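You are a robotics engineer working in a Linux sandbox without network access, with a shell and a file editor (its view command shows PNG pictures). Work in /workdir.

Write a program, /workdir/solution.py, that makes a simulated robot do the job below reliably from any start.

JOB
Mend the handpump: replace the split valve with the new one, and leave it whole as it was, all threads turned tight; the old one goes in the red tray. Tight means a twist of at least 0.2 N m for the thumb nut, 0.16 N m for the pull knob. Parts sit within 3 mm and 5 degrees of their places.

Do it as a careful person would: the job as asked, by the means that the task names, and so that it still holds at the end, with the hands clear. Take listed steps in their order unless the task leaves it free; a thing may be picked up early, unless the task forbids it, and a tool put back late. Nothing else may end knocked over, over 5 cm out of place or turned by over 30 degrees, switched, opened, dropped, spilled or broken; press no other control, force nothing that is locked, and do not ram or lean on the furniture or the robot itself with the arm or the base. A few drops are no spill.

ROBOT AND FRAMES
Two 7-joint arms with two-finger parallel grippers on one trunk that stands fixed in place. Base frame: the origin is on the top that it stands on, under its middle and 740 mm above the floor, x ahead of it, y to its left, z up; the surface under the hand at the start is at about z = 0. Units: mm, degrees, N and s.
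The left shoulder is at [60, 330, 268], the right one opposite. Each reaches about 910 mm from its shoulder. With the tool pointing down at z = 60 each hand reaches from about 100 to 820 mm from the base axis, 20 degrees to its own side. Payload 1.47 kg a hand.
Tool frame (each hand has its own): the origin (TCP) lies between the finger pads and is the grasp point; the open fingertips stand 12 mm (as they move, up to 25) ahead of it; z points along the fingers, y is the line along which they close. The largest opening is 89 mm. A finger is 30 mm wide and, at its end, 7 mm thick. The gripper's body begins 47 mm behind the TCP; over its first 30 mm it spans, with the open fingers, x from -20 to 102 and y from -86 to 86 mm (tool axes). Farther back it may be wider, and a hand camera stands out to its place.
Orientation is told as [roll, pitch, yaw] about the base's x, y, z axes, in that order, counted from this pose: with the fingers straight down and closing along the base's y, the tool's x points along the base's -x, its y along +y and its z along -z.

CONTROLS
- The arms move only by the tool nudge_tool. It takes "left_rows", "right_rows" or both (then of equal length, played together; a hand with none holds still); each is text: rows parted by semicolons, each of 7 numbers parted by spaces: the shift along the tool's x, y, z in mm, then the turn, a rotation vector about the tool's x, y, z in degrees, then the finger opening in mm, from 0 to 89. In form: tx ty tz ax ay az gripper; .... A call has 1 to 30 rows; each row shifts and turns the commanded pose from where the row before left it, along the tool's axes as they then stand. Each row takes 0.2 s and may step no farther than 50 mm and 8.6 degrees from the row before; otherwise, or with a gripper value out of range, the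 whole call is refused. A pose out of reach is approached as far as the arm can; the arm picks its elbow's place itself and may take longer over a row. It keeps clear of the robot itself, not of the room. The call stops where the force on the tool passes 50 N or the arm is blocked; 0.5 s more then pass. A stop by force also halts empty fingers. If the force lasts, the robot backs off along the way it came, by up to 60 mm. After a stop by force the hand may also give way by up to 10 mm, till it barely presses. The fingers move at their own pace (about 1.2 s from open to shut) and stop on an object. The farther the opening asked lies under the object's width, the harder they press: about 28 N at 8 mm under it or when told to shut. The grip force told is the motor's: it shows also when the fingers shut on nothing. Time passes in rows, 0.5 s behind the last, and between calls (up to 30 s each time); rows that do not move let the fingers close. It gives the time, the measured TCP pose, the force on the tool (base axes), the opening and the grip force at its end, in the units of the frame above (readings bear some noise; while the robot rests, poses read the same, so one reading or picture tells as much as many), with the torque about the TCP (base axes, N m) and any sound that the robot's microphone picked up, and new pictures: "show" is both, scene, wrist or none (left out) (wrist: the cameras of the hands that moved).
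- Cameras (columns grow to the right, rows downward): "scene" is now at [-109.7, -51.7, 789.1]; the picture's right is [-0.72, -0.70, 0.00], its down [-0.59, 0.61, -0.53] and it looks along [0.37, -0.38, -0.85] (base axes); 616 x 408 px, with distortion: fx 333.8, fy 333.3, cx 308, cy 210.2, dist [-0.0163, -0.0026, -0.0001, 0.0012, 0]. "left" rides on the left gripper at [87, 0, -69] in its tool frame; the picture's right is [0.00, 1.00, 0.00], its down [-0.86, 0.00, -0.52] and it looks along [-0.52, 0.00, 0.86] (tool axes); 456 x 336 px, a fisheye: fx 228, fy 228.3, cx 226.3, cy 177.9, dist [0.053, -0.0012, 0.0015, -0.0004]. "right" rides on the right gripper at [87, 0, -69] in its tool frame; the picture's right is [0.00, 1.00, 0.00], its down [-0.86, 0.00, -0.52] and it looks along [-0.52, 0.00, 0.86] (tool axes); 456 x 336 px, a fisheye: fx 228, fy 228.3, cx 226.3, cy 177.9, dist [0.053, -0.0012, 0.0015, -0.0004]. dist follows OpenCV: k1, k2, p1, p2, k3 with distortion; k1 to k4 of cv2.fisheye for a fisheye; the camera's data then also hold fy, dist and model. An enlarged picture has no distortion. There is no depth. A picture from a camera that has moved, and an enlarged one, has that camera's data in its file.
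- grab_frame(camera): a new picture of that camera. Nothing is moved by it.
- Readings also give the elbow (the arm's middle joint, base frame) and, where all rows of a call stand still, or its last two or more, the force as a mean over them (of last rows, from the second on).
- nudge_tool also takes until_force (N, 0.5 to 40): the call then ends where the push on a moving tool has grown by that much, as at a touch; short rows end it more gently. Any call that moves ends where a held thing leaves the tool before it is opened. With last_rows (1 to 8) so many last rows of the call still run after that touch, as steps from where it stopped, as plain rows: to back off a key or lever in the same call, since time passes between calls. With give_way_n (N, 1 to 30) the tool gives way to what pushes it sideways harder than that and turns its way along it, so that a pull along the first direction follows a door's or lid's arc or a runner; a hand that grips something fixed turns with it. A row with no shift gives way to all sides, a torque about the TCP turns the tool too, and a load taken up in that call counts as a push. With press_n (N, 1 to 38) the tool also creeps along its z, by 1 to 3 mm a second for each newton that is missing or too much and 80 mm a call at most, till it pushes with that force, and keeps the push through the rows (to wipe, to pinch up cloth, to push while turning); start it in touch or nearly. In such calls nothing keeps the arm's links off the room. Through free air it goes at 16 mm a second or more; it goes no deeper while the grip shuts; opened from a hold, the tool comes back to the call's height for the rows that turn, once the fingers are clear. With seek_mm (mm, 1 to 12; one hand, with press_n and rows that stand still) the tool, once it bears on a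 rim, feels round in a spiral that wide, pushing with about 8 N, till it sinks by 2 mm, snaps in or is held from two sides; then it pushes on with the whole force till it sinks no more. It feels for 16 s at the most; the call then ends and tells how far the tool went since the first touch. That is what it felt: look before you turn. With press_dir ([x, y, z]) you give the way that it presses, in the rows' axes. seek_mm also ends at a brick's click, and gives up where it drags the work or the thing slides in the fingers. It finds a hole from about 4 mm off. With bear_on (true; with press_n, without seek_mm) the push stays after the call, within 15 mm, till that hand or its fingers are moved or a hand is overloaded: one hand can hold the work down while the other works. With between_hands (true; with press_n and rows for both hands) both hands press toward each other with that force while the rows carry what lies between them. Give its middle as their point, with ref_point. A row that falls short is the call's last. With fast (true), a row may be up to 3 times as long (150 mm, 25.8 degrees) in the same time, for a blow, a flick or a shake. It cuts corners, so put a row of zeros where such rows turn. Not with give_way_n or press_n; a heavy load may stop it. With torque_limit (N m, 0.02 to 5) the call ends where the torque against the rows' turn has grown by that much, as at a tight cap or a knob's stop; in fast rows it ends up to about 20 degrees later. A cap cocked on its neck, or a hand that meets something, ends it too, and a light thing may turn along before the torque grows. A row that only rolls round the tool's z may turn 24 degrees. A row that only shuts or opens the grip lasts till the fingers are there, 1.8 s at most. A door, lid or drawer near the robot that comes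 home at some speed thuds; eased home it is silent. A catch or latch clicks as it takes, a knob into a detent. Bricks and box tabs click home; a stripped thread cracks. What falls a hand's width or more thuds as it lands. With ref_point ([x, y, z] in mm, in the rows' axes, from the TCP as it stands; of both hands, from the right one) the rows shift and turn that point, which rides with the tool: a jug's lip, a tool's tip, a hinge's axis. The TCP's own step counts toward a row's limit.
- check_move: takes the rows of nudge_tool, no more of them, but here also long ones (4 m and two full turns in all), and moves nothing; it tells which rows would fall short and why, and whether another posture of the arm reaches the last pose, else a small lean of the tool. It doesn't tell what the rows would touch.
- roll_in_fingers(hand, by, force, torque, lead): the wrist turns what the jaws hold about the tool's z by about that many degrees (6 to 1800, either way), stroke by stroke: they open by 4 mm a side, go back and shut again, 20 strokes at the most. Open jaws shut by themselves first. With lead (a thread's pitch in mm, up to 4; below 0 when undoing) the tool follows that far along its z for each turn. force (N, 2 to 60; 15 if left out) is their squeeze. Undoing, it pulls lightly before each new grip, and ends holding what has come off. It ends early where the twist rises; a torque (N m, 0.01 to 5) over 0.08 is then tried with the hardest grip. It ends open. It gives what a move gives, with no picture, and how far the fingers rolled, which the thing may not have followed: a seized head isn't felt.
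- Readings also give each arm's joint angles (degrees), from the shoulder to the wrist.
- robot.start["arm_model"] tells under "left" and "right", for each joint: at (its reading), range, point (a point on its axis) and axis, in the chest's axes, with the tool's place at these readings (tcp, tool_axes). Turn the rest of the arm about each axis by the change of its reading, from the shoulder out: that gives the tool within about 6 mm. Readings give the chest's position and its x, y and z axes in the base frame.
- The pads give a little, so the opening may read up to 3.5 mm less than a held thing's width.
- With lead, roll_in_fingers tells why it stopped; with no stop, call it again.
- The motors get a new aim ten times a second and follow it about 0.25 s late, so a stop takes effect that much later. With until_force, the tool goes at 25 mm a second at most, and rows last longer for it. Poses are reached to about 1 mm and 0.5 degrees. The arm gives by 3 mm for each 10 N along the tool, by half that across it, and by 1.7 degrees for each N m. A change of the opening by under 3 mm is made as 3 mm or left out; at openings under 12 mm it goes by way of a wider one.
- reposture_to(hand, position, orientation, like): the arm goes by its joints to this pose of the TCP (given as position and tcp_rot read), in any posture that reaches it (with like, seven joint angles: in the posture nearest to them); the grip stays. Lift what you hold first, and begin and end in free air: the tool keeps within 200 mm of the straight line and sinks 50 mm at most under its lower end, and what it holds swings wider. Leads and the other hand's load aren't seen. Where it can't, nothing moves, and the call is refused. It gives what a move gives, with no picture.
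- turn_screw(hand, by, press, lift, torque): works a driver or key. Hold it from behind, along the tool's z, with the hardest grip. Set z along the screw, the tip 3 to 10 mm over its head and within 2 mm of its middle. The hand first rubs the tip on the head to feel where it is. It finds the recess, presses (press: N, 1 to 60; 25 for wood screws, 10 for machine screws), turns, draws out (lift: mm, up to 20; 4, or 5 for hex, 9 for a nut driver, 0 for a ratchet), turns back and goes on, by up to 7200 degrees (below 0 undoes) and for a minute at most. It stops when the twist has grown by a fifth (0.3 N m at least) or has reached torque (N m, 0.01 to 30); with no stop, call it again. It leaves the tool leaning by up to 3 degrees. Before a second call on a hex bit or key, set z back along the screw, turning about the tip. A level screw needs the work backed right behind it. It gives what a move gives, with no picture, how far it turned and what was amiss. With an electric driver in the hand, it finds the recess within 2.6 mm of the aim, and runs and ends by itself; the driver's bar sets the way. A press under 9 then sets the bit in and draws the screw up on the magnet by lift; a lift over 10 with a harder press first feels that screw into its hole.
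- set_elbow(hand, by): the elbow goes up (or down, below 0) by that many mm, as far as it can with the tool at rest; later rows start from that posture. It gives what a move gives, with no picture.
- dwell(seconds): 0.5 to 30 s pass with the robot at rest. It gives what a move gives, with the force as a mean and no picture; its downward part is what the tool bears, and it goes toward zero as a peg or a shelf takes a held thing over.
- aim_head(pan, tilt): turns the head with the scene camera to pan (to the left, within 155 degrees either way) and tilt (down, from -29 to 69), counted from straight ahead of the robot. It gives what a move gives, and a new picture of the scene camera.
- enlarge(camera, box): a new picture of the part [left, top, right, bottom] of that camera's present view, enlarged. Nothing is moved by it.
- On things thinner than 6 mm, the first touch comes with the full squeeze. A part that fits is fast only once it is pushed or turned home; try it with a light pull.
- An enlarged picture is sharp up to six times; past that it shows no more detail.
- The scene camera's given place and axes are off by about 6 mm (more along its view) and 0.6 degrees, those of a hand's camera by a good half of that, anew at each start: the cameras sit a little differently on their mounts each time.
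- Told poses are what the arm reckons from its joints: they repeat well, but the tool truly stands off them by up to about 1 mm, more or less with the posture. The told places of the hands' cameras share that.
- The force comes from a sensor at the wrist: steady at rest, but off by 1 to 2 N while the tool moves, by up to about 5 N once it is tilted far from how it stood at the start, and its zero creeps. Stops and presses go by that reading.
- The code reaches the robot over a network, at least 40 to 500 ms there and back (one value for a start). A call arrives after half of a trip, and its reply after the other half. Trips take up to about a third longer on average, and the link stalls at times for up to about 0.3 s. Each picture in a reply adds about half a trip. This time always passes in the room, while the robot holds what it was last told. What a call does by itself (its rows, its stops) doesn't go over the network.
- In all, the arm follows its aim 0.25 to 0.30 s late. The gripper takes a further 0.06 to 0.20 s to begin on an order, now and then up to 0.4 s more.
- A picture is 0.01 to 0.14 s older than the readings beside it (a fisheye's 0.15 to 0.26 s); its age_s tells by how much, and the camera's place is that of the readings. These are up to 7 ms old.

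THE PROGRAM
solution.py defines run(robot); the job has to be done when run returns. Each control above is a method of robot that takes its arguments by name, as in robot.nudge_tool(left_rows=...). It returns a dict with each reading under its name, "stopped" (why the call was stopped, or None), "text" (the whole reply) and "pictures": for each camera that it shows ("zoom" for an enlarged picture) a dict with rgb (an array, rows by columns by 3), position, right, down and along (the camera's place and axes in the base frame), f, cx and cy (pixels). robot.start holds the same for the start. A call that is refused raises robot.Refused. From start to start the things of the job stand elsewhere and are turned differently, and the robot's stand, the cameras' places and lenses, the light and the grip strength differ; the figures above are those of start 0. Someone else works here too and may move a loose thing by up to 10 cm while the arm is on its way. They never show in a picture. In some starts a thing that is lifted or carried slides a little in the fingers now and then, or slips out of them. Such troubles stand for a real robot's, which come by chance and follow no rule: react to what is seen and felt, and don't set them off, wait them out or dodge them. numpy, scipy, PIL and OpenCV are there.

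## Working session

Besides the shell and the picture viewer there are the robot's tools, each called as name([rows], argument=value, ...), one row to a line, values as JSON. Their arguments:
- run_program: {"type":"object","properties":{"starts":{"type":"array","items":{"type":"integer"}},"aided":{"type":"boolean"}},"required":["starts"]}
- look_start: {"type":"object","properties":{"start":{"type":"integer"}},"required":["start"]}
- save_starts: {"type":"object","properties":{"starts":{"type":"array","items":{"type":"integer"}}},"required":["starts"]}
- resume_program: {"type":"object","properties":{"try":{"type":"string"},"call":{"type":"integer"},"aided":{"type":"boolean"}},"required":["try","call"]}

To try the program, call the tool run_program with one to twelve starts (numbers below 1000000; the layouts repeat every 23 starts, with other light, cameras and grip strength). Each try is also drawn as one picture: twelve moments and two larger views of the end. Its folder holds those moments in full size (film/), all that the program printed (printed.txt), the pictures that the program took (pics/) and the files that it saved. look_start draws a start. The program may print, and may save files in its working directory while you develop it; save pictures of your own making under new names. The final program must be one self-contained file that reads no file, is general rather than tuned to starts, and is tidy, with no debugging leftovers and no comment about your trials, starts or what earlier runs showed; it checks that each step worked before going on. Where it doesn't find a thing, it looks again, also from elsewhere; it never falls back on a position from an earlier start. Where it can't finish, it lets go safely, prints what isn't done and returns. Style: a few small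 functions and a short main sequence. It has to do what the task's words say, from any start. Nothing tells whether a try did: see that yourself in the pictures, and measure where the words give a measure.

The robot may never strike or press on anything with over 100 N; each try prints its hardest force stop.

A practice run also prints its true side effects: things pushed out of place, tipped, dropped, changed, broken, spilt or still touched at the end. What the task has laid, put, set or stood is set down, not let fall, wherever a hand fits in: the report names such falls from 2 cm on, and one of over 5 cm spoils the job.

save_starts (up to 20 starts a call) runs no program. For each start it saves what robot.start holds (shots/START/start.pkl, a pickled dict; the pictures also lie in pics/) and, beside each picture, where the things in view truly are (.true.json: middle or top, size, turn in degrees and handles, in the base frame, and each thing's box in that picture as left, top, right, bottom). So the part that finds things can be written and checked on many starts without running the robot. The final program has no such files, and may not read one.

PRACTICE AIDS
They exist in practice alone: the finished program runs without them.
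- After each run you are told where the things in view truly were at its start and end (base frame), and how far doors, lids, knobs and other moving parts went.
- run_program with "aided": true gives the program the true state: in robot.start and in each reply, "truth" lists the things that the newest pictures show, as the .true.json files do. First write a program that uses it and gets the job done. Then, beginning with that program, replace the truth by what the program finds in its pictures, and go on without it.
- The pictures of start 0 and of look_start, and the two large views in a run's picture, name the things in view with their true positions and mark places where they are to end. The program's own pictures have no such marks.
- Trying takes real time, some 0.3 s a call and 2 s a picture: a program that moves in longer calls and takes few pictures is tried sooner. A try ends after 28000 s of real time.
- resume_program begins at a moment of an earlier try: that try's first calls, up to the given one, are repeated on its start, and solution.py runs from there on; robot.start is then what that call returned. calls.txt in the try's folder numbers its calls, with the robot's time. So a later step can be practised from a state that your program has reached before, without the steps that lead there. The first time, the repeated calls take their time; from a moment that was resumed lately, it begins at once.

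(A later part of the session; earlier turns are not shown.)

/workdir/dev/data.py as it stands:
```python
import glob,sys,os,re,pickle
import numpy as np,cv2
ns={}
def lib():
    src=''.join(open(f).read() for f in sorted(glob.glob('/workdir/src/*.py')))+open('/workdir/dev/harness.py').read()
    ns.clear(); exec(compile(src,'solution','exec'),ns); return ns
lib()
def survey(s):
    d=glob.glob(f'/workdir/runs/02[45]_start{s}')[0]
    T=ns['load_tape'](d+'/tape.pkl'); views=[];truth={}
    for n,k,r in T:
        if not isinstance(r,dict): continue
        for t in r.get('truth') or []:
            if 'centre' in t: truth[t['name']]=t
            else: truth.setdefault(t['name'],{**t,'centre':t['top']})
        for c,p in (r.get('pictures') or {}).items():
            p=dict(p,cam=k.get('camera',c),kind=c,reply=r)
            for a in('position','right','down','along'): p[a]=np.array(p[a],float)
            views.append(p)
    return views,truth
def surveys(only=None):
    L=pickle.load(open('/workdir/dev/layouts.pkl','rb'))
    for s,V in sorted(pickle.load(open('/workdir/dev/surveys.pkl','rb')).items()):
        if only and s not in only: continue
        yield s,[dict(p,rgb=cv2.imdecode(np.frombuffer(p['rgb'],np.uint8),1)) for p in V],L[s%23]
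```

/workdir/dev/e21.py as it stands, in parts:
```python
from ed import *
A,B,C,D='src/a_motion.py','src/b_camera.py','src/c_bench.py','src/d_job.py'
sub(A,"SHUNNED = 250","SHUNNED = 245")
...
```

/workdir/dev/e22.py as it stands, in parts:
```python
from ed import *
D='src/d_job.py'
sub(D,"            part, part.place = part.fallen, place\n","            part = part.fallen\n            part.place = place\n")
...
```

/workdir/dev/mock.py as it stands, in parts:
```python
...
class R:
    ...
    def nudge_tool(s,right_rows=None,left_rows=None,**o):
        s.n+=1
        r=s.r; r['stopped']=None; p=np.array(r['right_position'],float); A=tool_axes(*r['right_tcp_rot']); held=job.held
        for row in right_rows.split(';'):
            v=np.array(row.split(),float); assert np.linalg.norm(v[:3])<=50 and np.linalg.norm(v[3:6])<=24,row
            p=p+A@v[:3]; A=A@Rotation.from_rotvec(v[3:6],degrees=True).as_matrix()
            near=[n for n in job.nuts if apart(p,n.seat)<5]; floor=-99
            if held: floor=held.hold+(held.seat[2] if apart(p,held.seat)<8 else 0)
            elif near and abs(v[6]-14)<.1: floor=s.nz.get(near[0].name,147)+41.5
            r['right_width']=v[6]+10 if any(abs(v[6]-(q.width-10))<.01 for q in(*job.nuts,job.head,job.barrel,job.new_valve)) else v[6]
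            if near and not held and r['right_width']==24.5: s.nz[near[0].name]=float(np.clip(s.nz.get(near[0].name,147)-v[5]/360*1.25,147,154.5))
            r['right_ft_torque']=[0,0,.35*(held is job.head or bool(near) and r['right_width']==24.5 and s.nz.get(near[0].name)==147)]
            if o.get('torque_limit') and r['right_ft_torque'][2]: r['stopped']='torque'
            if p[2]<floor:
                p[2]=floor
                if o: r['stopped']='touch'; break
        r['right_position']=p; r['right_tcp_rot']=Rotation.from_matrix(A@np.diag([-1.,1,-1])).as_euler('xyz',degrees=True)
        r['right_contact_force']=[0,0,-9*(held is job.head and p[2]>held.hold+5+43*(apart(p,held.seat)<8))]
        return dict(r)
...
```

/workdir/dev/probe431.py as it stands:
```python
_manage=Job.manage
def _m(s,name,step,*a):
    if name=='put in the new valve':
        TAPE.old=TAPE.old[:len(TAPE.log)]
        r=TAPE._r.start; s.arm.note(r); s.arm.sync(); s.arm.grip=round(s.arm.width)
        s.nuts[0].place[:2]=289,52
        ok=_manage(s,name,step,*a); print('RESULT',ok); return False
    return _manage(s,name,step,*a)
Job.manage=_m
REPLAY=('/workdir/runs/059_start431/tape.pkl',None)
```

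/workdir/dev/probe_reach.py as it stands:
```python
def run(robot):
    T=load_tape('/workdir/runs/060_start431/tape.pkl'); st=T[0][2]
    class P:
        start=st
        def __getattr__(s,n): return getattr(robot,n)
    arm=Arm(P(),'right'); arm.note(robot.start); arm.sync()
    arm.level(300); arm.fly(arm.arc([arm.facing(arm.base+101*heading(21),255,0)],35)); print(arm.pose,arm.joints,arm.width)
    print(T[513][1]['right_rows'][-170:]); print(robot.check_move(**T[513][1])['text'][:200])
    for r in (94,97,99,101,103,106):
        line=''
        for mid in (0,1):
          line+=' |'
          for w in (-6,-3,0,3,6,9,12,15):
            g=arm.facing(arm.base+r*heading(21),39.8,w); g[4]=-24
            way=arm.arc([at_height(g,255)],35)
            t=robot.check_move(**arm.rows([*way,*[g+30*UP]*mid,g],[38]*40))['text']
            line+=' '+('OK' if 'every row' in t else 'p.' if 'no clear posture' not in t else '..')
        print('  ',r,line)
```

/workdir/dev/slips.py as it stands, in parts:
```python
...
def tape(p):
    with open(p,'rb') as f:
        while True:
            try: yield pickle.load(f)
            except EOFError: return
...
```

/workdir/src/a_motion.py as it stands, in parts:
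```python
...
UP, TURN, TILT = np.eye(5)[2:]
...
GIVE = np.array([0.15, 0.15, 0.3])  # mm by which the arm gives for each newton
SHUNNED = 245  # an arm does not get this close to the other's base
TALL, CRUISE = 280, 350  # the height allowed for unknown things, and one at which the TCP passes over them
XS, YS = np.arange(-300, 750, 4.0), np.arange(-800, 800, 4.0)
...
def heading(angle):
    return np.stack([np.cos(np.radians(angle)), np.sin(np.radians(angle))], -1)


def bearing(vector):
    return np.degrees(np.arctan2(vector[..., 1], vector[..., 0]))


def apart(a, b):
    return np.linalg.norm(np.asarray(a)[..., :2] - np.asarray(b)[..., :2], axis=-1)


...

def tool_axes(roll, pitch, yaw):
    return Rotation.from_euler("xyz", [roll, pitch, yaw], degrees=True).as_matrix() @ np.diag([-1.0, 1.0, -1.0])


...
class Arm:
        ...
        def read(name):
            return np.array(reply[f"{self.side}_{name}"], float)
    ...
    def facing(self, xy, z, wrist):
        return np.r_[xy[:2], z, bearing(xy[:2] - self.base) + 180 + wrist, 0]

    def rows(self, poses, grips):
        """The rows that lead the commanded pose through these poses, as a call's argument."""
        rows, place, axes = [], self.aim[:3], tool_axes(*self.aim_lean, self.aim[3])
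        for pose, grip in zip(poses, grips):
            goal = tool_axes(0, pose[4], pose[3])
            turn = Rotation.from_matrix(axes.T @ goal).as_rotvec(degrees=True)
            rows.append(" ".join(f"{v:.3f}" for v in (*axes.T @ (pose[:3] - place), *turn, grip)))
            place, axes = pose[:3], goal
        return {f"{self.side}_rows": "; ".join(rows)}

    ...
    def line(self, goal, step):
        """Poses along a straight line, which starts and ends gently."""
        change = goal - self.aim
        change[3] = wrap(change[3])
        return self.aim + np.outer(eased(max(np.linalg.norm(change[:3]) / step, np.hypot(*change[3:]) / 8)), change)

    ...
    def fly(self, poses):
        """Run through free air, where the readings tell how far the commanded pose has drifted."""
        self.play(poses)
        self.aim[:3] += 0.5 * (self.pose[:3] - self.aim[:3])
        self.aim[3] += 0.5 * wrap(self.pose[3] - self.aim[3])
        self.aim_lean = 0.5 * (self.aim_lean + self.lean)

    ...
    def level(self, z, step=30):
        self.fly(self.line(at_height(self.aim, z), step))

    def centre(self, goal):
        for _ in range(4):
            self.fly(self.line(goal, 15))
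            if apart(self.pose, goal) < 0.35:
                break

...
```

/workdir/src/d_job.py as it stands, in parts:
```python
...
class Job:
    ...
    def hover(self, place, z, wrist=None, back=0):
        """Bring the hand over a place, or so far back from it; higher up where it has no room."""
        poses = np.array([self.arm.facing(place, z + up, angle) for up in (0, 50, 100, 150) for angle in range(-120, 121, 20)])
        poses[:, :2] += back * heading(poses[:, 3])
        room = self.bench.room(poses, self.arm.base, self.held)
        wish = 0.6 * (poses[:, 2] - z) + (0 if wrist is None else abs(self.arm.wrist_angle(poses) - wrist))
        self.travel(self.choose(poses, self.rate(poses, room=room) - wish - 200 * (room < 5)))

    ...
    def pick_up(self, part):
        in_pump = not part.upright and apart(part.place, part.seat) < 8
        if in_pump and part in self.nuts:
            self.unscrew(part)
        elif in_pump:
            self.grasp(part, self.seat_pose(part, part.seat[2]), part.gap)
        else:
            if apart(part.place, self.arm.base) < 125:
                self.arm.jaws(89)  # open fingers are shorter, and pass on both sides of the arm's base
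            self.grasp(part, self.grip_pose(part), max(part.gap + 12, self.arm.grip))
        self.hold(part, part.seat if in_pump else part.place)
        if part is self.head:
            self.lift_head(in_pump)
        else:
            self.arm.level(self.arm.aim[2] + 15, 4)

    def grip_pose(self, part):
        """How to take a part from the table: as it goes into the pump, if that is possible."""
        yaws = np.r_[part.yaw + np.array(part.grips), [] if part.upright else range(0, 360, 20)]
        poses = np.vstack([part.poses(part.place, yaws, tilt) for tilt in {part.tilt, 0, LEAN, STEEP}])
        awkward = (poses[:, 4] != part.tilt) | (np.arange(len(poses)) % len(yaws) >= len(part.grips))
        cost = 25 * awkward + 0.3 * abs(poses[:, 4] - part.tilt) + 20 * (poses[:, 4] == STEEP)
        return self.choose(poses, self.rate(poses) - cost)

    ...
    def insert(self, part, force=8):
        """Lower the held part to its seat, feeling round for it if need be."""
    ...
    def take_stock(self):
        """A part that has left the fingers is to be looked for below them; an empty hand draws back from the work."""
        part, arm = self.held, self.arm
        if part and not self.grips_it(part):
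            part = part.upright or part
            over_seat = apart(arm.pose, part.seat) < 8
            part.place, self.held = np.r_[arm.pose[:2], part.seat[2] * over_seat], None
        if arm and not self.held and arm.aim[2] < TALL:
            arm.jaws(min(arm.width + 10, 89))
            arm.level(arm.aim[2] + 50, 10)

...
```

```bash
cd /workdir; sed -n '162,185p' runs/064_start431/log.txt | cut -c1-330; cat > /tmp/cm.py <<'E'
import sys; sys.path.insert(0,'/workdir/dev')
from data import *
from scipy.spatial.transform import Rotation
np.set_printoptions(precision=0,suppress=True)
T=ns['load_tape']('/workdir/runs/064_start431/tape.pkl')
for i,(name,k,r) in enumerate(T[:545]):
    if i>508 and name=='check_move':
        p,A=p0.copy(),A0.copy(); P=[]
        for row in k['right_rows'].split(';'):
            v=np.array(row.split(),float); p=p+A@v[:3]; A=A@Rotation.from_rotvec(v[3:6],degrees=True).as_matrix(); P.append(p)
        if i<535: print(i,len(P),P[0].round(),p,r['text'][28:190].replace('\n',' / '))
    elif i>508: print(i,name,r['right_position'],r['right_tcp_rot'],r['right_width'],r['right_joint angles'],r['stopped'])
    if isinstance(r,dict) and 'right_position' in r: p0=np.array(r['right_position']); A0=ns['tool_axes'](*r['right_tcp_rot'])
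E
python3 /tmp/cm.py
```

```text
 932.4 #508    rings 3 12 [ 155.7 -294. ] [-1.27 -0.53] 0.77
 932.4 #508 locate new valve [ 155.7 -294.     0. ]
 939.2 #517  tuck [ 54. -62. -22. 152.  -9. 110.  25.]
 947.5 #518  travel [ 155.7 -294.    69.8  200.   -24. ] J [ 48. -50. -38. 178. -26.  74.  21.]
 957.3 #525    > right hand out of reach, approached as far as the arm can: row 3 (row 3: the arm would meet the robot's body; short by 4.0 mm and 0.0 degrees)
 957.3 #525 !! pick_up the arm was stopped: out of reach
1189.4 #1727   feel 30.0 4 True 39.2 F [-0.1  0.4 -0.3]
1189.4 #1727 let go new valve [ 155.5 -294.4   39.2 -160.2  -24. ] dz 0.0 w 15.5 F [-0.1  0.4 -0.3] phi -1 J [-39. -42. 179.]
1191.6 #1729    > right hand out of reach, approached as far as the arm can: row 1 (row 1: the arm would meet the robot's body; short by 3.0 mm and 0.0 degrees)
1194.2 #1731    > right hand out of reach, approached as far as the arm can: row 2 (row 2: the arm would meet the robot's body; short by 7.0 mm and 0.0 degrees)
1196.6 #1733    > right hand out of reach, approached as far as the arm can: row 1 (row 1: the arm would meet the robot's body; short by 3.0 mm and 0.0 degrees)
1199.8 #1735    > right hand out of reach, approached as far as the arm can: row 2 (row 2: the arm would meet the robot's body; short by 7.0 mm and 0.0 degrees)
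509 nudge_tool [157.2, -293.2, 255.7] [0.2, 0.1, -159.4] 88.3 [50.0, -87.4, -10.8, 160.6, -11.5, 106.5, 25.7] None
510 8 [ 157. -293.  256.] [ 157. -294.   40.]  row 8 (row 8: the arm would meet the robot's body; short by 59.0 mm and 0.0 degrees; no clear posture reaches the last pose from here; it does with the tool turn
511 15 [ 157. -293.  256.] [ 157. -294.   41.]  row 15 (row 15: the arm would meet the robot's body; short by 59.0 mm and 0.0 degrees; no clear posture reaches the last pose from here; it does with the tool tu
512 10 [ 157. -293.  256.] [ 157. -294.   40.]  row 10 (row 10: the arm would meet the robot's body; short by 190.0 mm and 0.0 degrees; no clear posture reaches the last pose from here)
513 16 [ 157. -293.  256.] [ 157. -294.   41.]  row 15, 16 (row 15: the arm would meet the robot's body; short by 18.0 mm and 2.0 degrees; no clear posture reaches the last pose from here)
514 8 [ 157. -293.  256.] [ 157. -294.   40.] 
515 nudge_tool [157.2, -293.2, 255.7] [0.2, 0.1, -159.4] 88.3 [50.0, -87.4, -10.8, 160.6, -11.5, 106.5, 25.7] None
516 8 [ 157. -293.  256.] [ 156. -294.   70.] 
517 nudge_tool [155.9, -293.3, 255.8] [-0.1, -23.9, -159.7] 88.3 [53.5, -62.1, -21.6, 152.5, -9.0, 109.8, 25.0] None
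518 nudge_tool [155.3, -294.5, 70.3] [0.0, -24.0, -160.2] 88.3 [48.2, -49.7, -38.1, 177.7, -25.9, 73.6, 21.4] None
519 nudge_tool [155.1, -294.5, 70.0] [0.0, -24.0, -160.2] 88.3 [48.2, -49.8, -38.1, 177.7, -26.0, 73.6, 21.4] None
520 nudge_tool [155.1, -294.5, 70.1] [0.0, -24.0, -160.2] 88.3 [48.2, -49.8, -38.1, 177.7, -26.0, 73.6, 21.4] None
521 nudge_tool [155.6, -294.4, 69.9] [0.0, -24.0, -159.7] 88.3 [48.4, -49.5, -38.1, 177.6, -26.0, 73.4, 21.1] None
522 nudge_tool [155.6, -294.4, 69.9] [0.0, -24.0, -159.7] 88.3 [48.4, -49.6, -38.0, 177.7, -26.0, 73.5, 21.2] None
523 nudge_tool [155.5, -294.2, 38.9] [0.0, -24.1, -160.2] 88.3 [49.3, -39.3, -42.2, 179.3, -28.7, 61.9, 20.5] None
524 nudge_tool [155.6, -294.2, 38.9] [0.0, -24.1, -160.2] 15.5 [49.2, -39.4, -42.1, 179.4, -28.8, 61.8, 20.5] None
525 nudge_tool [155.6, -294.0, 40.6] [0.0, -24.0, -160.2] 15.5 [49.1, -40.0, -41.8, 179.3, -28.6, 62.5, 20.5] None
526 25 [ 156. -294.  191.] [252. 124.  40.]  row 1, 2, 3, 4, 5 (row 1: the arm would meet the robot's body; short by 150.0 mm and 0.0 degrees; another posture of the arm reaches the last pose)
527 26 [ 156. -294.  231.] [252. 124.  40.]  row 1, 2, 3 (row 1: the arm would meet the robot's body; short by 190.0 mm and 0.0 degrees; another posture of the arm reaches the last pose)
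528 25 [ 156. -294.  191.] [228. 136.  40.]  row 1, 2, 3, 4, 5 (row 1: the arm would meet the robot's body; short by 150.0 mm and 0.0 degrees; another posture of the arm reaches the last pose)
529 25 [ 156. -294.  231.] [228. 136.  40.]  row 1, 2, 3 (row 1: the arm would meet the robot's body; short by 190.0 mm and 0.0 degrees; another posture of the arm reaches the last pose)
530 19 [ 156. -294.  201.] [216.  88.  40.]  row 1, 2, 3, 4, 5 (row 1: the arm would meet the robot's body; short by 160.0 mm and 0.0 degrees; another posture of the arm reaches the last pose)
531 19 [ 156. -294.  231.] [216.  88.  40.]  row 1, 2, 3 (row 1: the arm would meet the robot's body; short by 190.0 mm and 0.0 degrees; another posture of the arm reaches the last pose)
532 25 [ 156. -294.  191.] [228. 112.  40.]  row 1, 2, 3, 4, 5 (row 1: the arm would meet the robot's body; short by 150.0 mm and 0.0 degrees; another posture of the arm reaches the last pose)
533 25 [ 156. -294.  231.] [228. 112.  40.]  row 1, 2, 3 (row 1: the arm would meet the robot's body; short by 190.0 mm and 0.0 degrees; another posture of the arm reaches the last pose)
534 20 [ 156. -294.  231.] [324. 112.  40.]  row 1, 2, 3, 4, 5 (row 1: the arm would meet the robot's body; short by 190.0 mm and 0.0 degrees; another posture of the arm reaches the last pose)
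```

```bash
cd /workdir; python3 - <<'E'
def sub(f,a,b):
    s=open(f).read(); assert s.count(a)==1,(f,a); open(f,'w').write(s.replace(a,b))
sub('src/a_motion.py','''SHUNNED = 245  # an arm does not get this close to the other's base
''','''SHUNNED, CRAMPED = 245, 125  # an arm does not get this close to the other's base, and with difficulty this close to its own
''')
sub('src/a_motion.py','''    def rows(self, poses, grips):''','''    def drawn_out(self, place):
        """The same place, or one farther out if it is low down and right beside the arm's base."""
        outward = max(CRAMPED - apart(place, self.base), 0) * (place[2] < 100)
        return np.r_[place[:2] + outward * heading(bearing(place[:2] - self.base)), place[2:]]

    def rows(self, poses, grips):''')
sub('src/a_motion.py','''    def centre(self, goal):''','''    def rise(self, by, step):
        self.fly(self.line(self.drawn_out(self.aim) + by * UP, step))

    def centre(self, goal):''')
sub('src/d_job.py','''        poses = np.array([self.arm.facing(place, z + up, angle) for up''','''        place = self.arm.drawn_out(place)
        poses = np.array([self.arm.facing(place, z + up, angle) for up''')
sub('src/d_job.py','< 125:','< CRAMPED:')
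sub('src/d_job.py','self.arm.level(self.arm.aim[2] + 15, 4)','self.arm.rise(15, 4)')
sub('src/d_job.py','arm.level(arm.aim[2] + 50, 10)','arm.rise(50, 10)')
sub('src/d_job.py','''        yaws = np.r_[part.yaw + np.array(part.grips), [] if part.upright else range(0, 360, 20)]
''','''        all_round = bearing(part.place[:2] - self.arm.base) + np.arange(5, 360, 20)
        yaws = np.r_[part.yaw + np.array(part.grips), [] if part.upright else all_round]
''')
E
awk 'length>128' src/*.py; (cd dev; python3 mock.py | tail -2); ./mk2.sh dev/log.py dev/probe431.py
```

```text
The pump is mended.
485 {'first thumb nut': 147.0, 'second thumb nut': 147.0}
```

resume_program(try="058_start431", call=459)

```text
start 431: the program ran to its end; ended at 1041 s after 87 calls; force stops 0; side effects: none; picture: runs/065_start431/film.png
truly, at the start (base frame, mm): new valve middle [180.0, -224.0, 10.0], turned -152.0 degrees; pump barrel middle [64.0, -177.0, 62.0], turned 45.0 degrees; spout head middle [79.0, -192.0, 111.0], turned 45.0 degrees; guide plate middle [64.0, -177.0, 151.0], turned 45.0 degrees; thumb nut middle [27.0, -214.0, 155.0], turned 45.0 degrees; thumb nut middle [100.0, -140.0, 155.0], turned 45.0 degrees; pull knob middle [64.0, -177.0, 197.0], turned 45.0 degrees; red tray top [185.0, -52.0, 4.0], turned 148.0 degrees; red tray middle [185.0, -52.0, 12.0], turned 148.0 degrees
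truly, at the end (base frame, mm): new valve middle [63.0, -176.0, 34.0], turned 43.0 degrees; pump barrel middle [359.0, 29.0, 34.0], turned 57.0 degrees; pump plunger middle [358.0, -111.0, 72.0], turned 45.0 degrees; spout head middle [373.0, -127.0, 23.0], turned 45.0 degrees; red gasket middle [357.0, -111.0, 48.0], turned 45.0 degrees; guide plate middle [358.0, -112.0, 62.0], turned 45.0 degrees; thumb nut middle [276.0, -224.0, 8.0], turned -23.0 degrees; thumb nut middle [289.0, 52.0, 8.0], turned 82.0 degrees; pull knob middle [359.0, -112.0, 154.0], turned 45.0 degrees; split valve middle [185.0, -52.0, 14.0], turned 7.0 degrees; red tray top [185.0, -52.0, 4.0], turned 148.0 degrees; red tray middle [185.0, -52.0, 12.0], turned 148.0 degrees
put in the new valve: the valve is held the wrong way round
RESULT True
Not done: put in the new valve; put back the barrel; put back the head; run down the second nut; run down the first nut; make the first nut snug; tighten the second nut; tighten the first nut; try the second nut again
sim 1040 real 118 calls 523
```

```bash
cd /workdir; cat src/*.py > solution.py; cp -r src dev/src_066; python3 -m pyflakes solution.py 2>/dev/null; python3 -c "import ast;ast.parse(open('solution.py').read())"; wc -l solution.py; diff dev/solution_057.py solution.py
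```

```text
1158 solution.py
20c20
< LEAN = -15  # the tilt that keeps the wrist out where the work is close to the arm's base
---
> LEAN, STEEP = -15, -24  # tilts that keep the wrist out where the work is close to the arm's base, or right beside it
26c26
< SHUNNED = 245  # an arm does not get this close to the other's base
---
> SHUNNED, CRAMPED = 245, 125  # an arm does not get this close to the other's base, and with difficulty this close to its own
82c82
<         self.other_base = self.base * (1, -1)
---
>         self.other_base, self.cast = self.base * (1, -1), colour_cast(robot.start["pictures"][side])
118a119,123
>     def drawn_out(self, place):
>         """The same place, or one farther out if it is low down and right beside the arm's base."""
>         outward = max(CRAMPED - apart(place, self.base), 0) * (place[2] < 100)
>         return np.r_[place[:2] + outward * heading(bearing(place[:2] - self.base)), place[2:]]
> 
178a184,186
>     def rise(self, by, step):
>         self.fly(self.line(self.drawn_out(self.aim) + by * UP, step))
> 
229c237
<         return remounted(tinted(zoom), self.mount, self.bias)
---
>         return remounted(tinted(zoom, self.cast), self.mount, self.bias)
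252,253c260,275
< def tinted(picture):
<     """The picture with its colours as (redness, blueness, brightness) relative to the table's wood."""
---
> def tints(rgb):
>     """Colours as redness, blueness and brightness."""
>     red, green, blue = np.moveaxis(np.log(rgb.astype(np.float32) + 4), -1, 0)
>     return np.stack([red - green, blue - green, (red + green + blue) / 3], -1)
> 
> 
> def colour_cast(picture):
>     """The tint that a camera gives to grey things, which are the least warm ones in its picture."""
>     rgb = picture["rgb"]
>     pixels = tints(rgb[(rgb.min(-1) > min(30, np.median(rgb.min(-1)))) & (rgb.max(-1) < 250)])
>     pixels = pixels[np.argsort(pixels[:, 0] - pixels[:, 1])]
>     return np.median(pixels[len(pixels) // 20:len(pixels) // 5], 0) * np.float32([1, 1, 0])
> 
> 
> def tinted(picture, cast):
>     """The picture with its tints relative to the table's wood."""
255,256c277
<     red, green, blue = np.moveaxis(np.log(picture["rgb"].astype(np.float32) + 4), -1, 0)
<     tint = np.dstack([red - green, blue - green, (red + green + blue) / 3])
---
>     tint = tints(picture["rgb"]) - cast
623a645
>         place = self.arm.drawn_out(place)
653,654c675,677
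<                 self.views.append(tinted(arm.frame()))
<         self.views += [tinted(self.robot.aim_head(pan=pan, tilt=64)["pictures"]["scene"]) for pan in (55, -55, 0)]
---
>                 self.views.append(tinted(arm.frame(), arm.cast))
>         cast = colour_cast(self.robot.start["pictures"]["scene"])
>         self.views += [tinted(self.robot.aim_head(pan=pan, tilt=64)["pictures"]["scene"], cast) for pan in (55, -55, 0)]
795c818,820
<             self.grasp(part, self.grip_pose(part), part.gap + 12)
---
>             if apart(part.place, self.arm.base) < CRAMPED:
>                 self.arm.jaws(89)  # open fingers are shorter, and pass on both sides of the arm's base
>             self.grasp(part, self.grip_pose(part), max(part.gap + 12, self.arm.grip))
800c825
<             self.arm.level(self.arm.aim[2] + 15, 4)
---
>             self.arm.rise(15, 4)
804,805c829,831
<         yaws = np.r_[part.yaw + np.array(part.grips), [] if part.upright else range(0, 360, 20)]
<         poses = np.vstack([part.poses(part.place, yaws, tilt) for tilt in {part.tilt, 0, LEAN}])
---
>         all_round = bearing(part.place[:2] - self.arm.base) + np.arange(5, 360, 20)
>         yaws = np.r_[part.yaw + np.array(part.grips), [] if part.upright else all_round]
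>         poses = np.vstack([part.poses(part.place, yaws, tilt) for tilt in {part.tilt, 0, LEAN, STEEP}])
807c833,834
<         return self.choose(poses, self.rate(poses) - 25 * awkward - 0.3 * abs(poses[:, 4] - part.tilt))
---
>         cost = 25 * awkward + 0.3 * abs(poses[:, 4] - part.tilt) + 20 * (poses[:, 4] == STEEP)
>         return self.choose(poses, self.rate(poses) - cost)
1082c1109
<             arm.level(arm.aim[2] + 50, 10)
---
>             arm.rise(50, 10)
```

run_program(starts=[432,433,434,435,436,437,438,439,440,441,442,443])

```text
start 432: the program ran to its end; ended at 1741 s after 806 calls; force stops 0; side effects: none; picture: runs/066_start432/film.png
truly, at the start (base frame, mm): new valve middle [320.0, 203.0, 10.0], turned -9.0 degrees; pump barrel middle [120.0, -30.0, 62.0], turned 90.0 degrees; spout head middle [142.0, -30.0, 111.0], turned 90.0 degrees; red gasket middle [120.0, -30.0, 136.0], turned 90.0 degrees; guide plate middle [120.0, -30.0, 151.0], turned 90.0 degrees; thumb nut middle [120.0, -82.0, 155.0], turned 90.0 degrees; thumb nut middle [120.0, 22.0, 155.0], turned 90.0 degrees; pull knob middle [120.0, -30.0, 197.0], turned 90.0 degrees; red tray top [144.0, 121.0, 4.0], turned 180.0 degrees
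truly, at the end (base frame, mm): pump barrel middle [120.0, -30.0, 62.0], turned 90.0 degrees; spout head middle [141.0, -30.0, 111.0], turned 90.0 degrees; guide plate middle [119.0, -30.0, 151.0], turned 90.0 degrees; thumb nut middle [120.0, -82.0, 155.0], turned 124.0 degrees; thumb nut middle [120.0, 22.0, 155.0], turned 98.0 degrees; pull knob middle [119.0, -30.0, 197.0], turned 89.0 degrees; split valve middle [144.0, 122.0, 14.0], turned -173.0 degrees; red tray top [144.0, 121.0, 4.0], turned 180.0 degrees; end wall middle [44.0, -651.0, 53.0], turned 90.0 degrees; comb frame middle [80.0, -582.0, 60.0], turned 90.0 degrees; yellow front wall middle [108.0, -697.0, 53.0], turned 0.0 degrees; white long wall middle [108.0, -739.0, 53.0], turned 0.0 degrees; comb frame middle [80.0, -546.0, 60.0], turned 90.0 degrees; end wall middle [172.0, -651.0, 53.0], turned 90.0 degrees; comb frame middle [80.0, -510.0, 60.0], turned 90.0 degrees; comb frame middle [80.0, -474.0, 60.0], turned 90.0 degrees
run down the second nut: the fingers missed the second thumb nut
The pump is mended.

start 433: the program ran to its end; ended at 1594 s after 1010 calls; force stops 0; side effects: lift nut on the floor; picture: runs/066_start433/film.png
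truly, at the start (base frame, mm): new valve middle [187.0, 14.0, 10.0], turned -152.0 degrees; pump barrel middle [64.0, -106.0, 62.0], turned 45.0 degrees; spout head middle [79.0, -121.0, 111.0], turned 45.0 degrees; red gasket middle [64.0, -106.0, 136.0], turned 45.0 degrees; guide plate middle [64.0, -106.0, 151.0], turned 45.0 degrees; thumb nut middle [27.0, -143.0, 155.0], turned 45.0 degrees; thumb nut middle [100.0, -69.0, 155.0], turned 45.0 degrees; pull knob middle [64.0, -106.0, 197.0], turned 45.0 degrees; red tray top [405.0, -23.0, 4.0], turned -133.0 degrees; red tray middle [405.0, -23.0, 12.0], turned -133.0 degrees
truly, at the end (base frame, mm): pump barrel middle [64.0, -105.0, 62.0], turned 44.0 degrees; spout head middle [79.0, -122.0, 111.0], turned 45.0 degrees; guide plate middle [63.0, -106.0, 151.0], turned 45.0 degrees; thumb nut middle [873.0, 27.0, -726.0], turned 110.0 degrees; thumb nut middle [275.0, 53.0, 8.0], turned -7.0 degrees; pull knob middle [63.0, -106.0, 197.0], turned 45.0 degrees; split valve middle [404.0, -22.0, 14.0], turned 8.0 degrees; red tray top [405.0, -23.0, 4.0], turned -133.0 degrees
run down the second nut: the arm was stopped: stopped in row 14 (right hand): the held thing left the tool; the commanded pose is now the measured one
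run down the second nut: the second thumb nut is not seen
run down the second nut: the arm was stopped: out of reach
run down the second nut: the second thumb nut is not seen
run down the second nut: the second thumb nut is not seen
run down the second nut: the second thumb nut is not seen
run down the second nut: the second thumb nut is not seen
run down the second nut: the second thumb nut is not seen
Not done: run down the second nut; run down the first nut; make the first nut snug; tighten the second nut; tighten the first nut; try the second nut again

start 434: the program ran to its end; ended at 1488 s after 803 calls; force stops 0; side effects: none; picture: runs/066_start434/film.png
truly, at the start (base frame, mm): new valve middle [227.0, -39.0, 10.0], turned -136.0 degrees; pump barrel middle [120.0, -30.0, 62.0], turned 90.0 degrees; spout head middle [142.0, -30.0, 111.0], turned 90.0 degrees; red gasket middle [120.0, -30.0, 136.0], turned 90.0 degrees; guide plate middle [120.0, -30.0, 151.0], turned 90.0 degrees; thumb nut middle [120.0, -82.0, 155.0], turned 90.0 degrees; thumb nut middle [120.0, 22.0, 155.0], turned 90.0 degrees; pull knob middle [120.0, -30.0, 197.0], turned 90.0 degrees; red tray top [126.0, 138.0, 4.0], turned -41.0 degrees
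truly, at the end (base frame, mm): pump barrel middle [120.0, -29.0, 62.0], turned 90.0 degrees; spout head middle [141.0, -30.0, 111.0], turned 90.0 degrees; red gasket middle [119.0, -30.0, 136.0], turned 90.0 degrees; guide plate middle [119.0, -30.0, 151.0], turned 90.0 degrees; thumb nut middle [120.0, -82.0, 155.0], turned 104.0 degrees; thumb nut middle [120.0, 22.0, 155.0], turned 138.0 degrees; pull knob middle [119.0, -30.0, 197.0], turned 89.0 degrees; split valve middle [120.0, 132.0, 14.0], turned 119.0 degrees; red tray top [126.0, 138.0, 4.0], turned -41.0 degrees; end wall middle [44.0, -651.0, 53.0], turned 90.0 degrees; comb frame middle [80.0, -582.0, 60.0], turned 90.0 degrees; yellow front wall middle [108.0, -697.0, 53.0], turned 0.0 degrees; white long wall middle [108.0, -739.0, 53.0], turned 0.0 degrees; comb frame middle [80.0, -546.0, 60.0], turned 90.0 degrees; end wall middle [172.0, -651.0, 53.0], turned 90.0 degrees; comb frame middle [80.0, -510.0, 60.0], turned 90.0 degrees
put the split valve in the tray: the arm was stopped: stopped in row 7 (left hand): the held thing left the tool; the commanded pose is now the measured one
The pump is mended.

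start 435: the program ran to its end; ended at 1509 s after 820 calls; force stops 0; side effects: none; picture: runs/066_start435/film.png
truly, at the start (base frame, mm): new valve middle [4.0, -168.0, 10.0], turned -68.0 degrees; pump barrel middle [180.0, 30.0, 62.0], turned -90.0 degrees; spout head middle [158.0, 30.0, 111.0], turned -90.0 degrees; red gasket middle [180.0, 30.0, 136.0], turned -90.0 degrees; guide plate middle [180.0, 30.0, 151.0], turned -90.0 degrees; thumb nut middle [180.0, 82.0, 155.0], turned -90.0 degrees; thumb nut middle [180.0, -22.0, 155.0], turned -90.0 degrees; pull knob middle [180.0, 30.0, 197.0], turned -90.0 degrees; red tray top [194.0, -170.0, 4.0], turned -38.0 degrees; leaflet middle [456.0, 271.0, 133.0], turned -76.0 degrees; red tray middle [194.0, -170.0, 12.0], turned -38.0 degrees
truly, at the end (base frame, mm): new valve middle [180.0, 31.0, 34.0], turned -89.0 degrees; pump barrel middle [180.0, 31.0, 62.0], turned -90.0 degrees; pump plunger middle [388.0, -229.0, 72.0], turned -90.0 degrees; spout head middle [365.0, -228.0, 23.0], turned -91.0 degrees; red gasket middle [387.0, -229.0, 48.0], turned -91.0 degrees; guide plate middle [388.0, -229.0, 62.0], turned -89.0 degrees; thumb nut middle [408.0, -44.0, 8.0], turned -127.0 degrees; thumb nut middle [324.0, -92.0, 8.0], turned -160.0 degrees; pull knob middle [388.0, -229.0, 154.0], turned -90.0 degrees; split valve middle [194.0, -170.0, 14.0], turned -87.0 degrees; red tray top [194.0, -170.0, 4.0], turned -38.0 degrees; end wall middle [128.0, 651.0, 53.0], turned -90.0 degrees; feeder tub middle [6.0, 620.0, 47.0], turned 0.0 degrees; yellow front wall middle [192.0, 697.0, 53.0], turned -180.0 degrees; white long wall middle [192.0, 739.0, 53.0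], turned -180.0 degrees; entrance gate middle [2.0, 760.0, 32.0], turned -90.0 degrees
take off the first nut: the arm was stopped: stopped in row 8 (right hand): the held thing left the tool; the commanded pose is now the measured one
put in the new valve: the valve is held the wrong way round
put back the head: the head does not hang on the plunger
put back the head: something is in the hand's way
put back the head: the arm was stopped: stopped in row 3 (right hand): the held thing left the tool; the commanded pose is now the measured one
put back the head: the head is not seen
put back the head: the head is not seen
put back the head: the head is not seen
put back the head: the head is not seen
put back the head: the head is not seen
Not done: put back the head; run down the second nut; run down the first nut; make the first nut snug; tighten the second nut; tighten the first nut; try the second nut again

start 436: the program ran to its end; ended at 1407 s after 751 calls; force stops 0; side effects: none; picture: runs/066_start436/film.png
truly, at the start (base frame, mm): new valve middle [224.0, 47.0, 10.0], turned 89.0 degrees; pump barrel middle [120.0, -30.0, 62.0], turned 90.0 degrees; spout head middle [142.0, -30.0, 111.0], turned 90.0 degrees; red gasket middle [120.0, -30.0, 136.0], turned 90.0 degrees; guide plate middle [120.0, -30.0, 151.0], turned 90.0 degrees; thumb nut middle [120.0, -82.0, 155.0], turned 90.0 degrees; thumb nut middle [120.0, 22.0, 155.0], turned 90.0 degrees; pull knob middle [120.0, -30.0, 197.0], turned 90.0 degrees; red tray top [145.0, 192.0, 4.0], turned 95.0 degrees
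truly, at the end (base frame, mm): pump barrel middle [120.0, -31.0, 62.0], turned 89.0 degrees; pump plunger middle [119.0, -30.0, 115.0], turned 90.0 degrees; spout head middle [141.0, -30.0, 111.0], turned 90.0 degrees; red gasket middle [119.0, -30.0, 136.0], turned 90.0 degrees; guide plate middle [119.0, -30.0, 151.0], turned 90.0 degrees; thumb nut middle [120.0, -82.0, 155.0], turned 159.0 degrees; thumb nut middle [120.0, 22.0, 155.0], turned 87.0 degrees; pull knob middle [119.0, -30.0, 197.0], turned 90.0 degrees; split valve middle [141.0, 196.0, 14.0], turned 89.0 degrees; red tray top [145.0, 192.0, 4.0], turned 95.0 degrees; end wall middle [44.0, -651.0, 53.0], turned 90.0 degrees; comb frame middle [80.0, -582.0, 60.0], turned 90.0 degrees; yellow front wall middle [108.0, -697.0, 53.0], turned 0.0 degrees; white long wall middle [108.0, -739.0, 53.0], turned 0.0 degrees; comb frame middle [80.0, -546.0, 60.0], turned 90.0 degrees; end wall middle [172.0, -651.0, 53.0], turned 90.0 degrees
The pump is mended.

start 437: the program ran to its end; ended at 1506 s after 784 calls; force stops 0; side effects: none; picture: runs/066_start437/film.png
truly, at the start (base frame, mm): new valve middle [251.0, -476.0, 10.0], turned -101.0 degrees; pump barrel middle [177.0, -205.0, 62.0], turned -45.0 degrees; spout head middle [161.0, -220.0, 111.0], turned -45.0 degrees; red gasket middle [177.0, -205.0, 136.0], turned -45.0 degrees; guide plate middle [177.0, -205.0, 151.0], turned -45.0 degrees; thumb nut middle [140.0, -168.0, 155.0], turned -45.0 degrees; thumb nut middle [214.0, -242.0, 155.0], turned -45.0 degrees; pull knob middle [177.0, -205.0, 197.0], turned -45.0 degrees; red tray top [403.0, -403.0, 4.0], turned -45.0 degrees; leaflet middle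 [224.0, 45.0, 133.0], turned -41.0 degrees; red tray middle [403.0, -403.0, 12.0], turned -45.0 degrees
truly, at the end (base frame, mm): new valve middle [177.0, -204.0, 34.0], turned -45.0 degrees; pump barrel middle [177.0, -204.0, 62.0], turned -44.0 degrees; spout head middle [162.0, -220.0, 111.0], turned -45.0 degrees; red gasket middle [177.0, -204.0, 136.0], turned -45.0 degrees; guide plate middle [177.0, -204.0, 151.0], turned -45.0 degrees; thumb nut middle [140.0, -168.0, 155.0], turned 6.0 degrees; thumb nut middle [214.0, -242.0, 155.0], turned -60.0 degrees; pull knob middle [177.0, -204.0, 197.0], turned -45.0 degrees; split valve middle [401.0, -401.0, 14.0], turned -167.0 degrees; red tray top [403.0, -403.0, 4.0], turned -45.0 degrees; leaflet middle [224.0, 45.0, 133.0], turned -41.0 degrees
The pump is mended.

start 438: the program ran to its end; ended at 1523 s after 800 calls; force stops 0; side effects: none; picture: runs/066_start438/film.png
truly, at the start (base frame, mm): new valve middle [369.0, -388.0, 10.0], turned -61.0 degrees; pump barrel middle [247.0, -276.0, 62.0], turned -45.0 degrees; spout head middle [232.0, -291.0, 111.0], turned -45.0 degrees; red gasket middle [247.0, -276.0, 136.0], turned -45.0 degrees; guide plate middle [247.0, -276.0, 151.0], turned -45.0 degrees; thumb nut middle [211.0, -239.0, 155.0], turned -45.0 degrees; thumb nut middle [284.0, -313.0, 155.0], turned -45.0 degrees; pull knob middle [247.0, -276.0, 197.0], turned -45.0 degrees; red tray top [245.0, -476.0, 4.0], turned -92.0 degrees; leaflet middle [286.0, -74.0, 133.0], turned -45.0 degrees
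truly, at the end (base frame, mm): new valve middle [248.0, -276.0, 34.0], turned -47.0 degrees; pump barrel middle [248.0, -276.0, 62.0], turned -45.0 degrees; spout head middle [232.0, -291.0, 111.0], turned -45.0 degrees; red gasket middle [248.0, -275.0, 136.0], turned -45.0 degrees; guide plate middle [248.0, -275.0, 151.0], turned -45.0 degrees; thumb nut middle [211.0, -239.0, 155.0], turned -1.0 degrees; thumb nut middle [284.0, -313.0, 155.0], turned -64.0 degrees; pull knob middle [248.0, -275.0, 197.0], turned -45.0 degrees; split valve middle [245.0, -475.0, 14.0], turned -7.0 degrees; red tray top [245.0, -476.0, 4.0], turned -92.0 degrees; leaflet middle [286.0, -74.0, 133.0], turned -45.0 degrees
The pump is mended.

start 439: the program ran to its end; ended at 1498 s after 762 calls; force stops 0; side effects: none; picture: runs/066_start439/film.png
truly, at the start (base frame, mm): new valve middle [230.0, -87.0, 10.0], turned 90.0 degrees; pump barrel middle [180.0, 30.0, 62.0], turned -90.0 degrees; spout head middle [158.0, 30.0, 111.0], turned -90.0 degrees; red gasket middle [180.0, 30.0, 136.0], turned -90.0 degrees; guide plate middle [180.0, 30.0, 151.0], turned -90.0 degrees; thumb nut middle [180.0, 82.0, 155.0], turned -90.0 degrees; thumb nut middle [180.0, -22.0, 155.0], turned -90.0 degrees; pull knob middle [180.0, 30.0, 197.0], turned -90.0 degrees; red tray top [111.0, -170.0, 4.0], turned -10.0 degrees; leaflet middle [445.0, 279.0, 133.0], turned -83.0 degrees
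truly, at the end (base frame, mm): new valve middle [181.0, 30.0, 34.0], turned -89.0 degrees; pump barrel middle [181.0, 31.0, 62.0], turned -89.0 degrees; spout head middle [158.0, 30.0, 111.0], turned -90.0 degrees; red gasket middle [180.0, 30.0, 136.0], turned -90.0 degrees; guide plate middle [180.0, 30.0, 151.0], turned -90.0 degrees; thumb nut middle [180.0, 82.0, 155.0], turned -75.0 degrees; thumb nut middle [180.0, -22.0, 155.0], turned -69.0 degrees; pull knob middle [181.0, 30.0, 197.0], turned -90.0 degrees; split valve middle [111.0, -175.0, 14.0], turned -49.0 degrees; red tray top [111.0, -170.0, 4.0], turned -10.0 degrees; end wall middle [128.0, 651.0, 53.0], turned -90.0 degrees; feeder tub middle [6.0, 620.0, 47.0], turned 0.0 degrees; yellow front wall middle [192.0, 697.0, 53.0], turned 180.0 degrees; white long wall middle [192.0, 739.0, 53.0], turned -180.0 degrees; entrance gate middle [2.0, 760.0, 32.0], turned -90.0 degrees; queen excluder middle [108.0, 528.0, 54.0], turned 0.0 degrees
The pump is mended.

start 440: the program ran to its end; ended at 1444 s after 787 calls; force stops 0; side effects: none; picture: runs/066_start440/film.png
truly, at the start (base frame, mm): new valve middle [450.0, 71.0, 10.0], turned -32.0 degrees; pump barrel middle [134.0, -35.0, 62.0], turned 45.0 degrees; spout head middle [150.0, -51.0, 111.0], turned 45.0 degrees; red gasket middle [134.0, -35.0, 136.0], turned 45.0 degrees; guide plate middle [134.0, -35.0, 151.0], turned 45.0 degrees; thumb nut middle [98.0, -72.0, 155.0], turned 45.0 degrees; thumb nut middle [171.0, 1.0, 155.0], turned 45.0 degrees; pull knob middle [134.0, -35.0, 197.0], turned 45.0 degrees; red tray top [308.0, 83.0, 4.0], turned -45.0 degrees
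truly, at the end (base frame, mm): new valve middle [134.0, -35.0, 34.0], turned 44.0 degrees; pump barrel middle [134.0, -34.0, 62.0], turned 45.0 degrees; spout head middle [150.0, -50.0, 111.0], turned 45.0 degrees; guide plate middle [134.0, -35.0, 151.0], turned 45.0 degrees; thumb nut middle [98.0, -72.0, 155.0], turned 63.0 degrees; thumb nut middle [171.0, 1.0, 155.0], turned 61.0 degrees; pull knob middle [134.0, -35.0, 197.0], turned 44.0 degrees; split valve middle [309.0, 84.0, 14.0], turned 67.0 degrees; red tray top [308.0, 84.0, 4.0], turned -45.0 degrees
put in the new valve: the arm was stopped: stopped in row 6 (right hand): the held thing left the tool; the commanded pose is now the measured one
The pump is mended.

start 441: the program ran to its end; ended at 1487 s after 825 calls; force stops 0; side effects: none; picture: runs/066_start441/film.png
truly, at the start (base frame, mm): new valve middle [212.0, -429.0, 10.0], turned -165.0 degrees; pump barrel middle [247.0, -276.0, 62.0], turned -45.0 degrees; spout head middle [232.0, -291.0, 111.0], turned -45.0 degrees; red gasket middle [247.0, -276.0, 136.0], turned -45.0 degrees; guide plate middle [247.0, -276.0, 151.0], turned -45.0 degrees; thumb nut middle [211.0, -239.0, 155.0], turned -45.0 degrees; thumb nut middle [284.0, -313.0, 155.0], turned -45.0 degrees; pull knob middle [247.0, -276.0, 197.0], turned -45.0 degrees; red tray top [397.0, -409.0, 4.0], turned 180.0 degrees; leaflet middle [296.0, -47.0, 133.0], turned -42.0 degrees; red tray middle [397.0, -409.0, 12.0], turned 180.0 degrees
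truly, at the end (base frame, mm): new valve middle [247.0, -275.0, 34.0], turned -45.0 degrees; pump barrel middle [249.0, -276.0, 62.0], turned -45.0 degrees; pump plunger middle [248.0, -276.0, 115.0], turned -45.0 degrees; spout head middle [233.0, -291.0, 111.0], turned -45.0 degrees; red gasket middle [248.0, -275.0, 136.0], turned -45.0 degrees; guide plate middle [248.0, -275.0, 151.0], turned -45.0 degrees; thumb nut middle [211.0, -239.0, 155.0], turned 21.0 degrees; thumb nut middle [284.0, -313.0, 155.0], turned -53.0 degrees; pull knob middle [248.0, -276.0, 197.0], turned -45.0 degrees; split valve middle [396.0, -410.0, 14.0], turned -73.0 degrees; red tray top [397.0, -409.0, 4.0], turned 180.0 degrees; leaflet middle [296.0, -47.0, 133.0], turned -42.0 degrees
put in the new valve: the valve is held the wrong way round
The pump is mended.

start 442: the program ran to its end; ended at 1687 s after 935 calls; force stops 0; side effects: none; picture: runs/066_start442/film.png
truly, at the start (base frame, mm): new valve middle [278.0, -328.0, 10.0], turned -148.0 degrees; pump barrel middle [177.0, -205.0, 62.0], turned -45.0 degrees; spout head middle [161.0, -220.0, 111.0], turned -45.0 degrees; red gasket middle [177.0, -205.0, 136.0], turned -45.0 degrees; guide plate middle [177.0, -205.0, 151.0], turned -45.0 degrees; thumb nut middle [140.0, -168.0, 155.0], turned -45.0 degrees; thumb nut middle [214.0, -242.0, 155.0], turned -45.0 degrees; pull knob middle [177.0, -205.0, 197.0], turned -45.0 degrees; red tray top [248.0, -537.0, 4.0], turned 123.0 degrees; leaflet middle [230.0, 43.0, 133.0], turned -36.0 degrees; red tray middle [248.0, -537.0, 12.0], turned 123.0 degrees
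truly, at the end (base frame, mm): new valve middle [177.0, -204.0, 34.0], turned -44.0 degrees; pump barrel middle [177.0, -204.0, 62.0], turned -42.0 degrees; spout head middle [162.0, -220.0, 111.0], turned -45.0 degrees; red gasket middle [177.0, -204.0, 136.0], turned -45.0 degrees; guide plate middle [177.0, -204.0, 151.0], turned -45.0 degrees; thumb nut middle [140.0, -168.0, 155.0], turned 13.0 degrees; thumb nut middle [214.0, -242.0, 155.0], turned -70.0 degrees; pull knob middle [177.0, -204.0, 197.0], turned -45.0 degrees; split valve middle [250.0, -538.0, 14.0], turned 127.0 degrees; red tray top [248.0, -537.0, 4.0], turned 123.0 degrees; leaflet middle [230.0, 43.0, 133.0], turned -36.0 degrees
truly, parts that move: red side table right leaf turns from 0 (shut) to 90 (open) degrees: -0 at the start, -0 to -0 on the way, -0 at the end
put the split valve in the tray: the arm was stopped: stopped in row 7 (right hand): the held thing left the tool; the commanded pose is now the measured one
put the split valve in the tray: the arm was stopped: stopped in row 21 (right hand): the held thing left the tool; the commanded pose is now the measured one
put in the new valve: the fingers missed the new valve
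put in the new valve: the valve is held the wrong way round
The pump is mended.

start 443: the program ran to its end; ended at 1561 s after 792 calls; force stops 0; side effects: none; picture: runs/066_start443/film.png
truly, at the start (base frame, mm): new valve middle [434.0, 7.0, 10.0], turned 126.0 degrees; pump barrel middle [64.0, -106.0, 62.0], turned 45.0 degrees; spout head middle [79.0, -121.0, 111.0], turned 45.0 degrees; guide plate middle [64.0, -106.0, 151.0], turned 45.0 degrees; thumb nut middle [27.0, -143.0, 155.0], turned 45.0 degrees; thumb nut middle [100.0, -69.0, 155.0], turned 45.0 degrees; pull knob middle [64.0, -106.0, 197.0], turned 45.0 degrees; red tray top [238.0, 29.0, 4.0], turned 118.0 degrees; red tray middle [238.0, 29.0, 12.0], turned 118.0 degrees
truly, at the end (base frame, mm): new valve middle [64.0, -105.0, 34.0], turned 45.0 degrees; pump barrel middle [63.0, -105.0, 62.0], turned 45.0 degrees; spout head middle [79.0, -121.0, 111.0], turned 45.0 degrees; guide plate middle [63.0, -105.0, 151.0], turned 45.0 degrees; thumb nut middle [27.0, -143.0, 155.0], turned 99.0 degrees; thumb nut middle [100.0, -69.0, 155.0], turned 16.0 degrees; pull knob middle [63.0, -105.0, 197.0], turned 45.0 degrees; split valve middle [238.0, 29.0, 14.0], turned 7.0 degrees; red tray top [238.0, 29.0, 4.0], turned 118.0 degrees
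The pump is mended.
```

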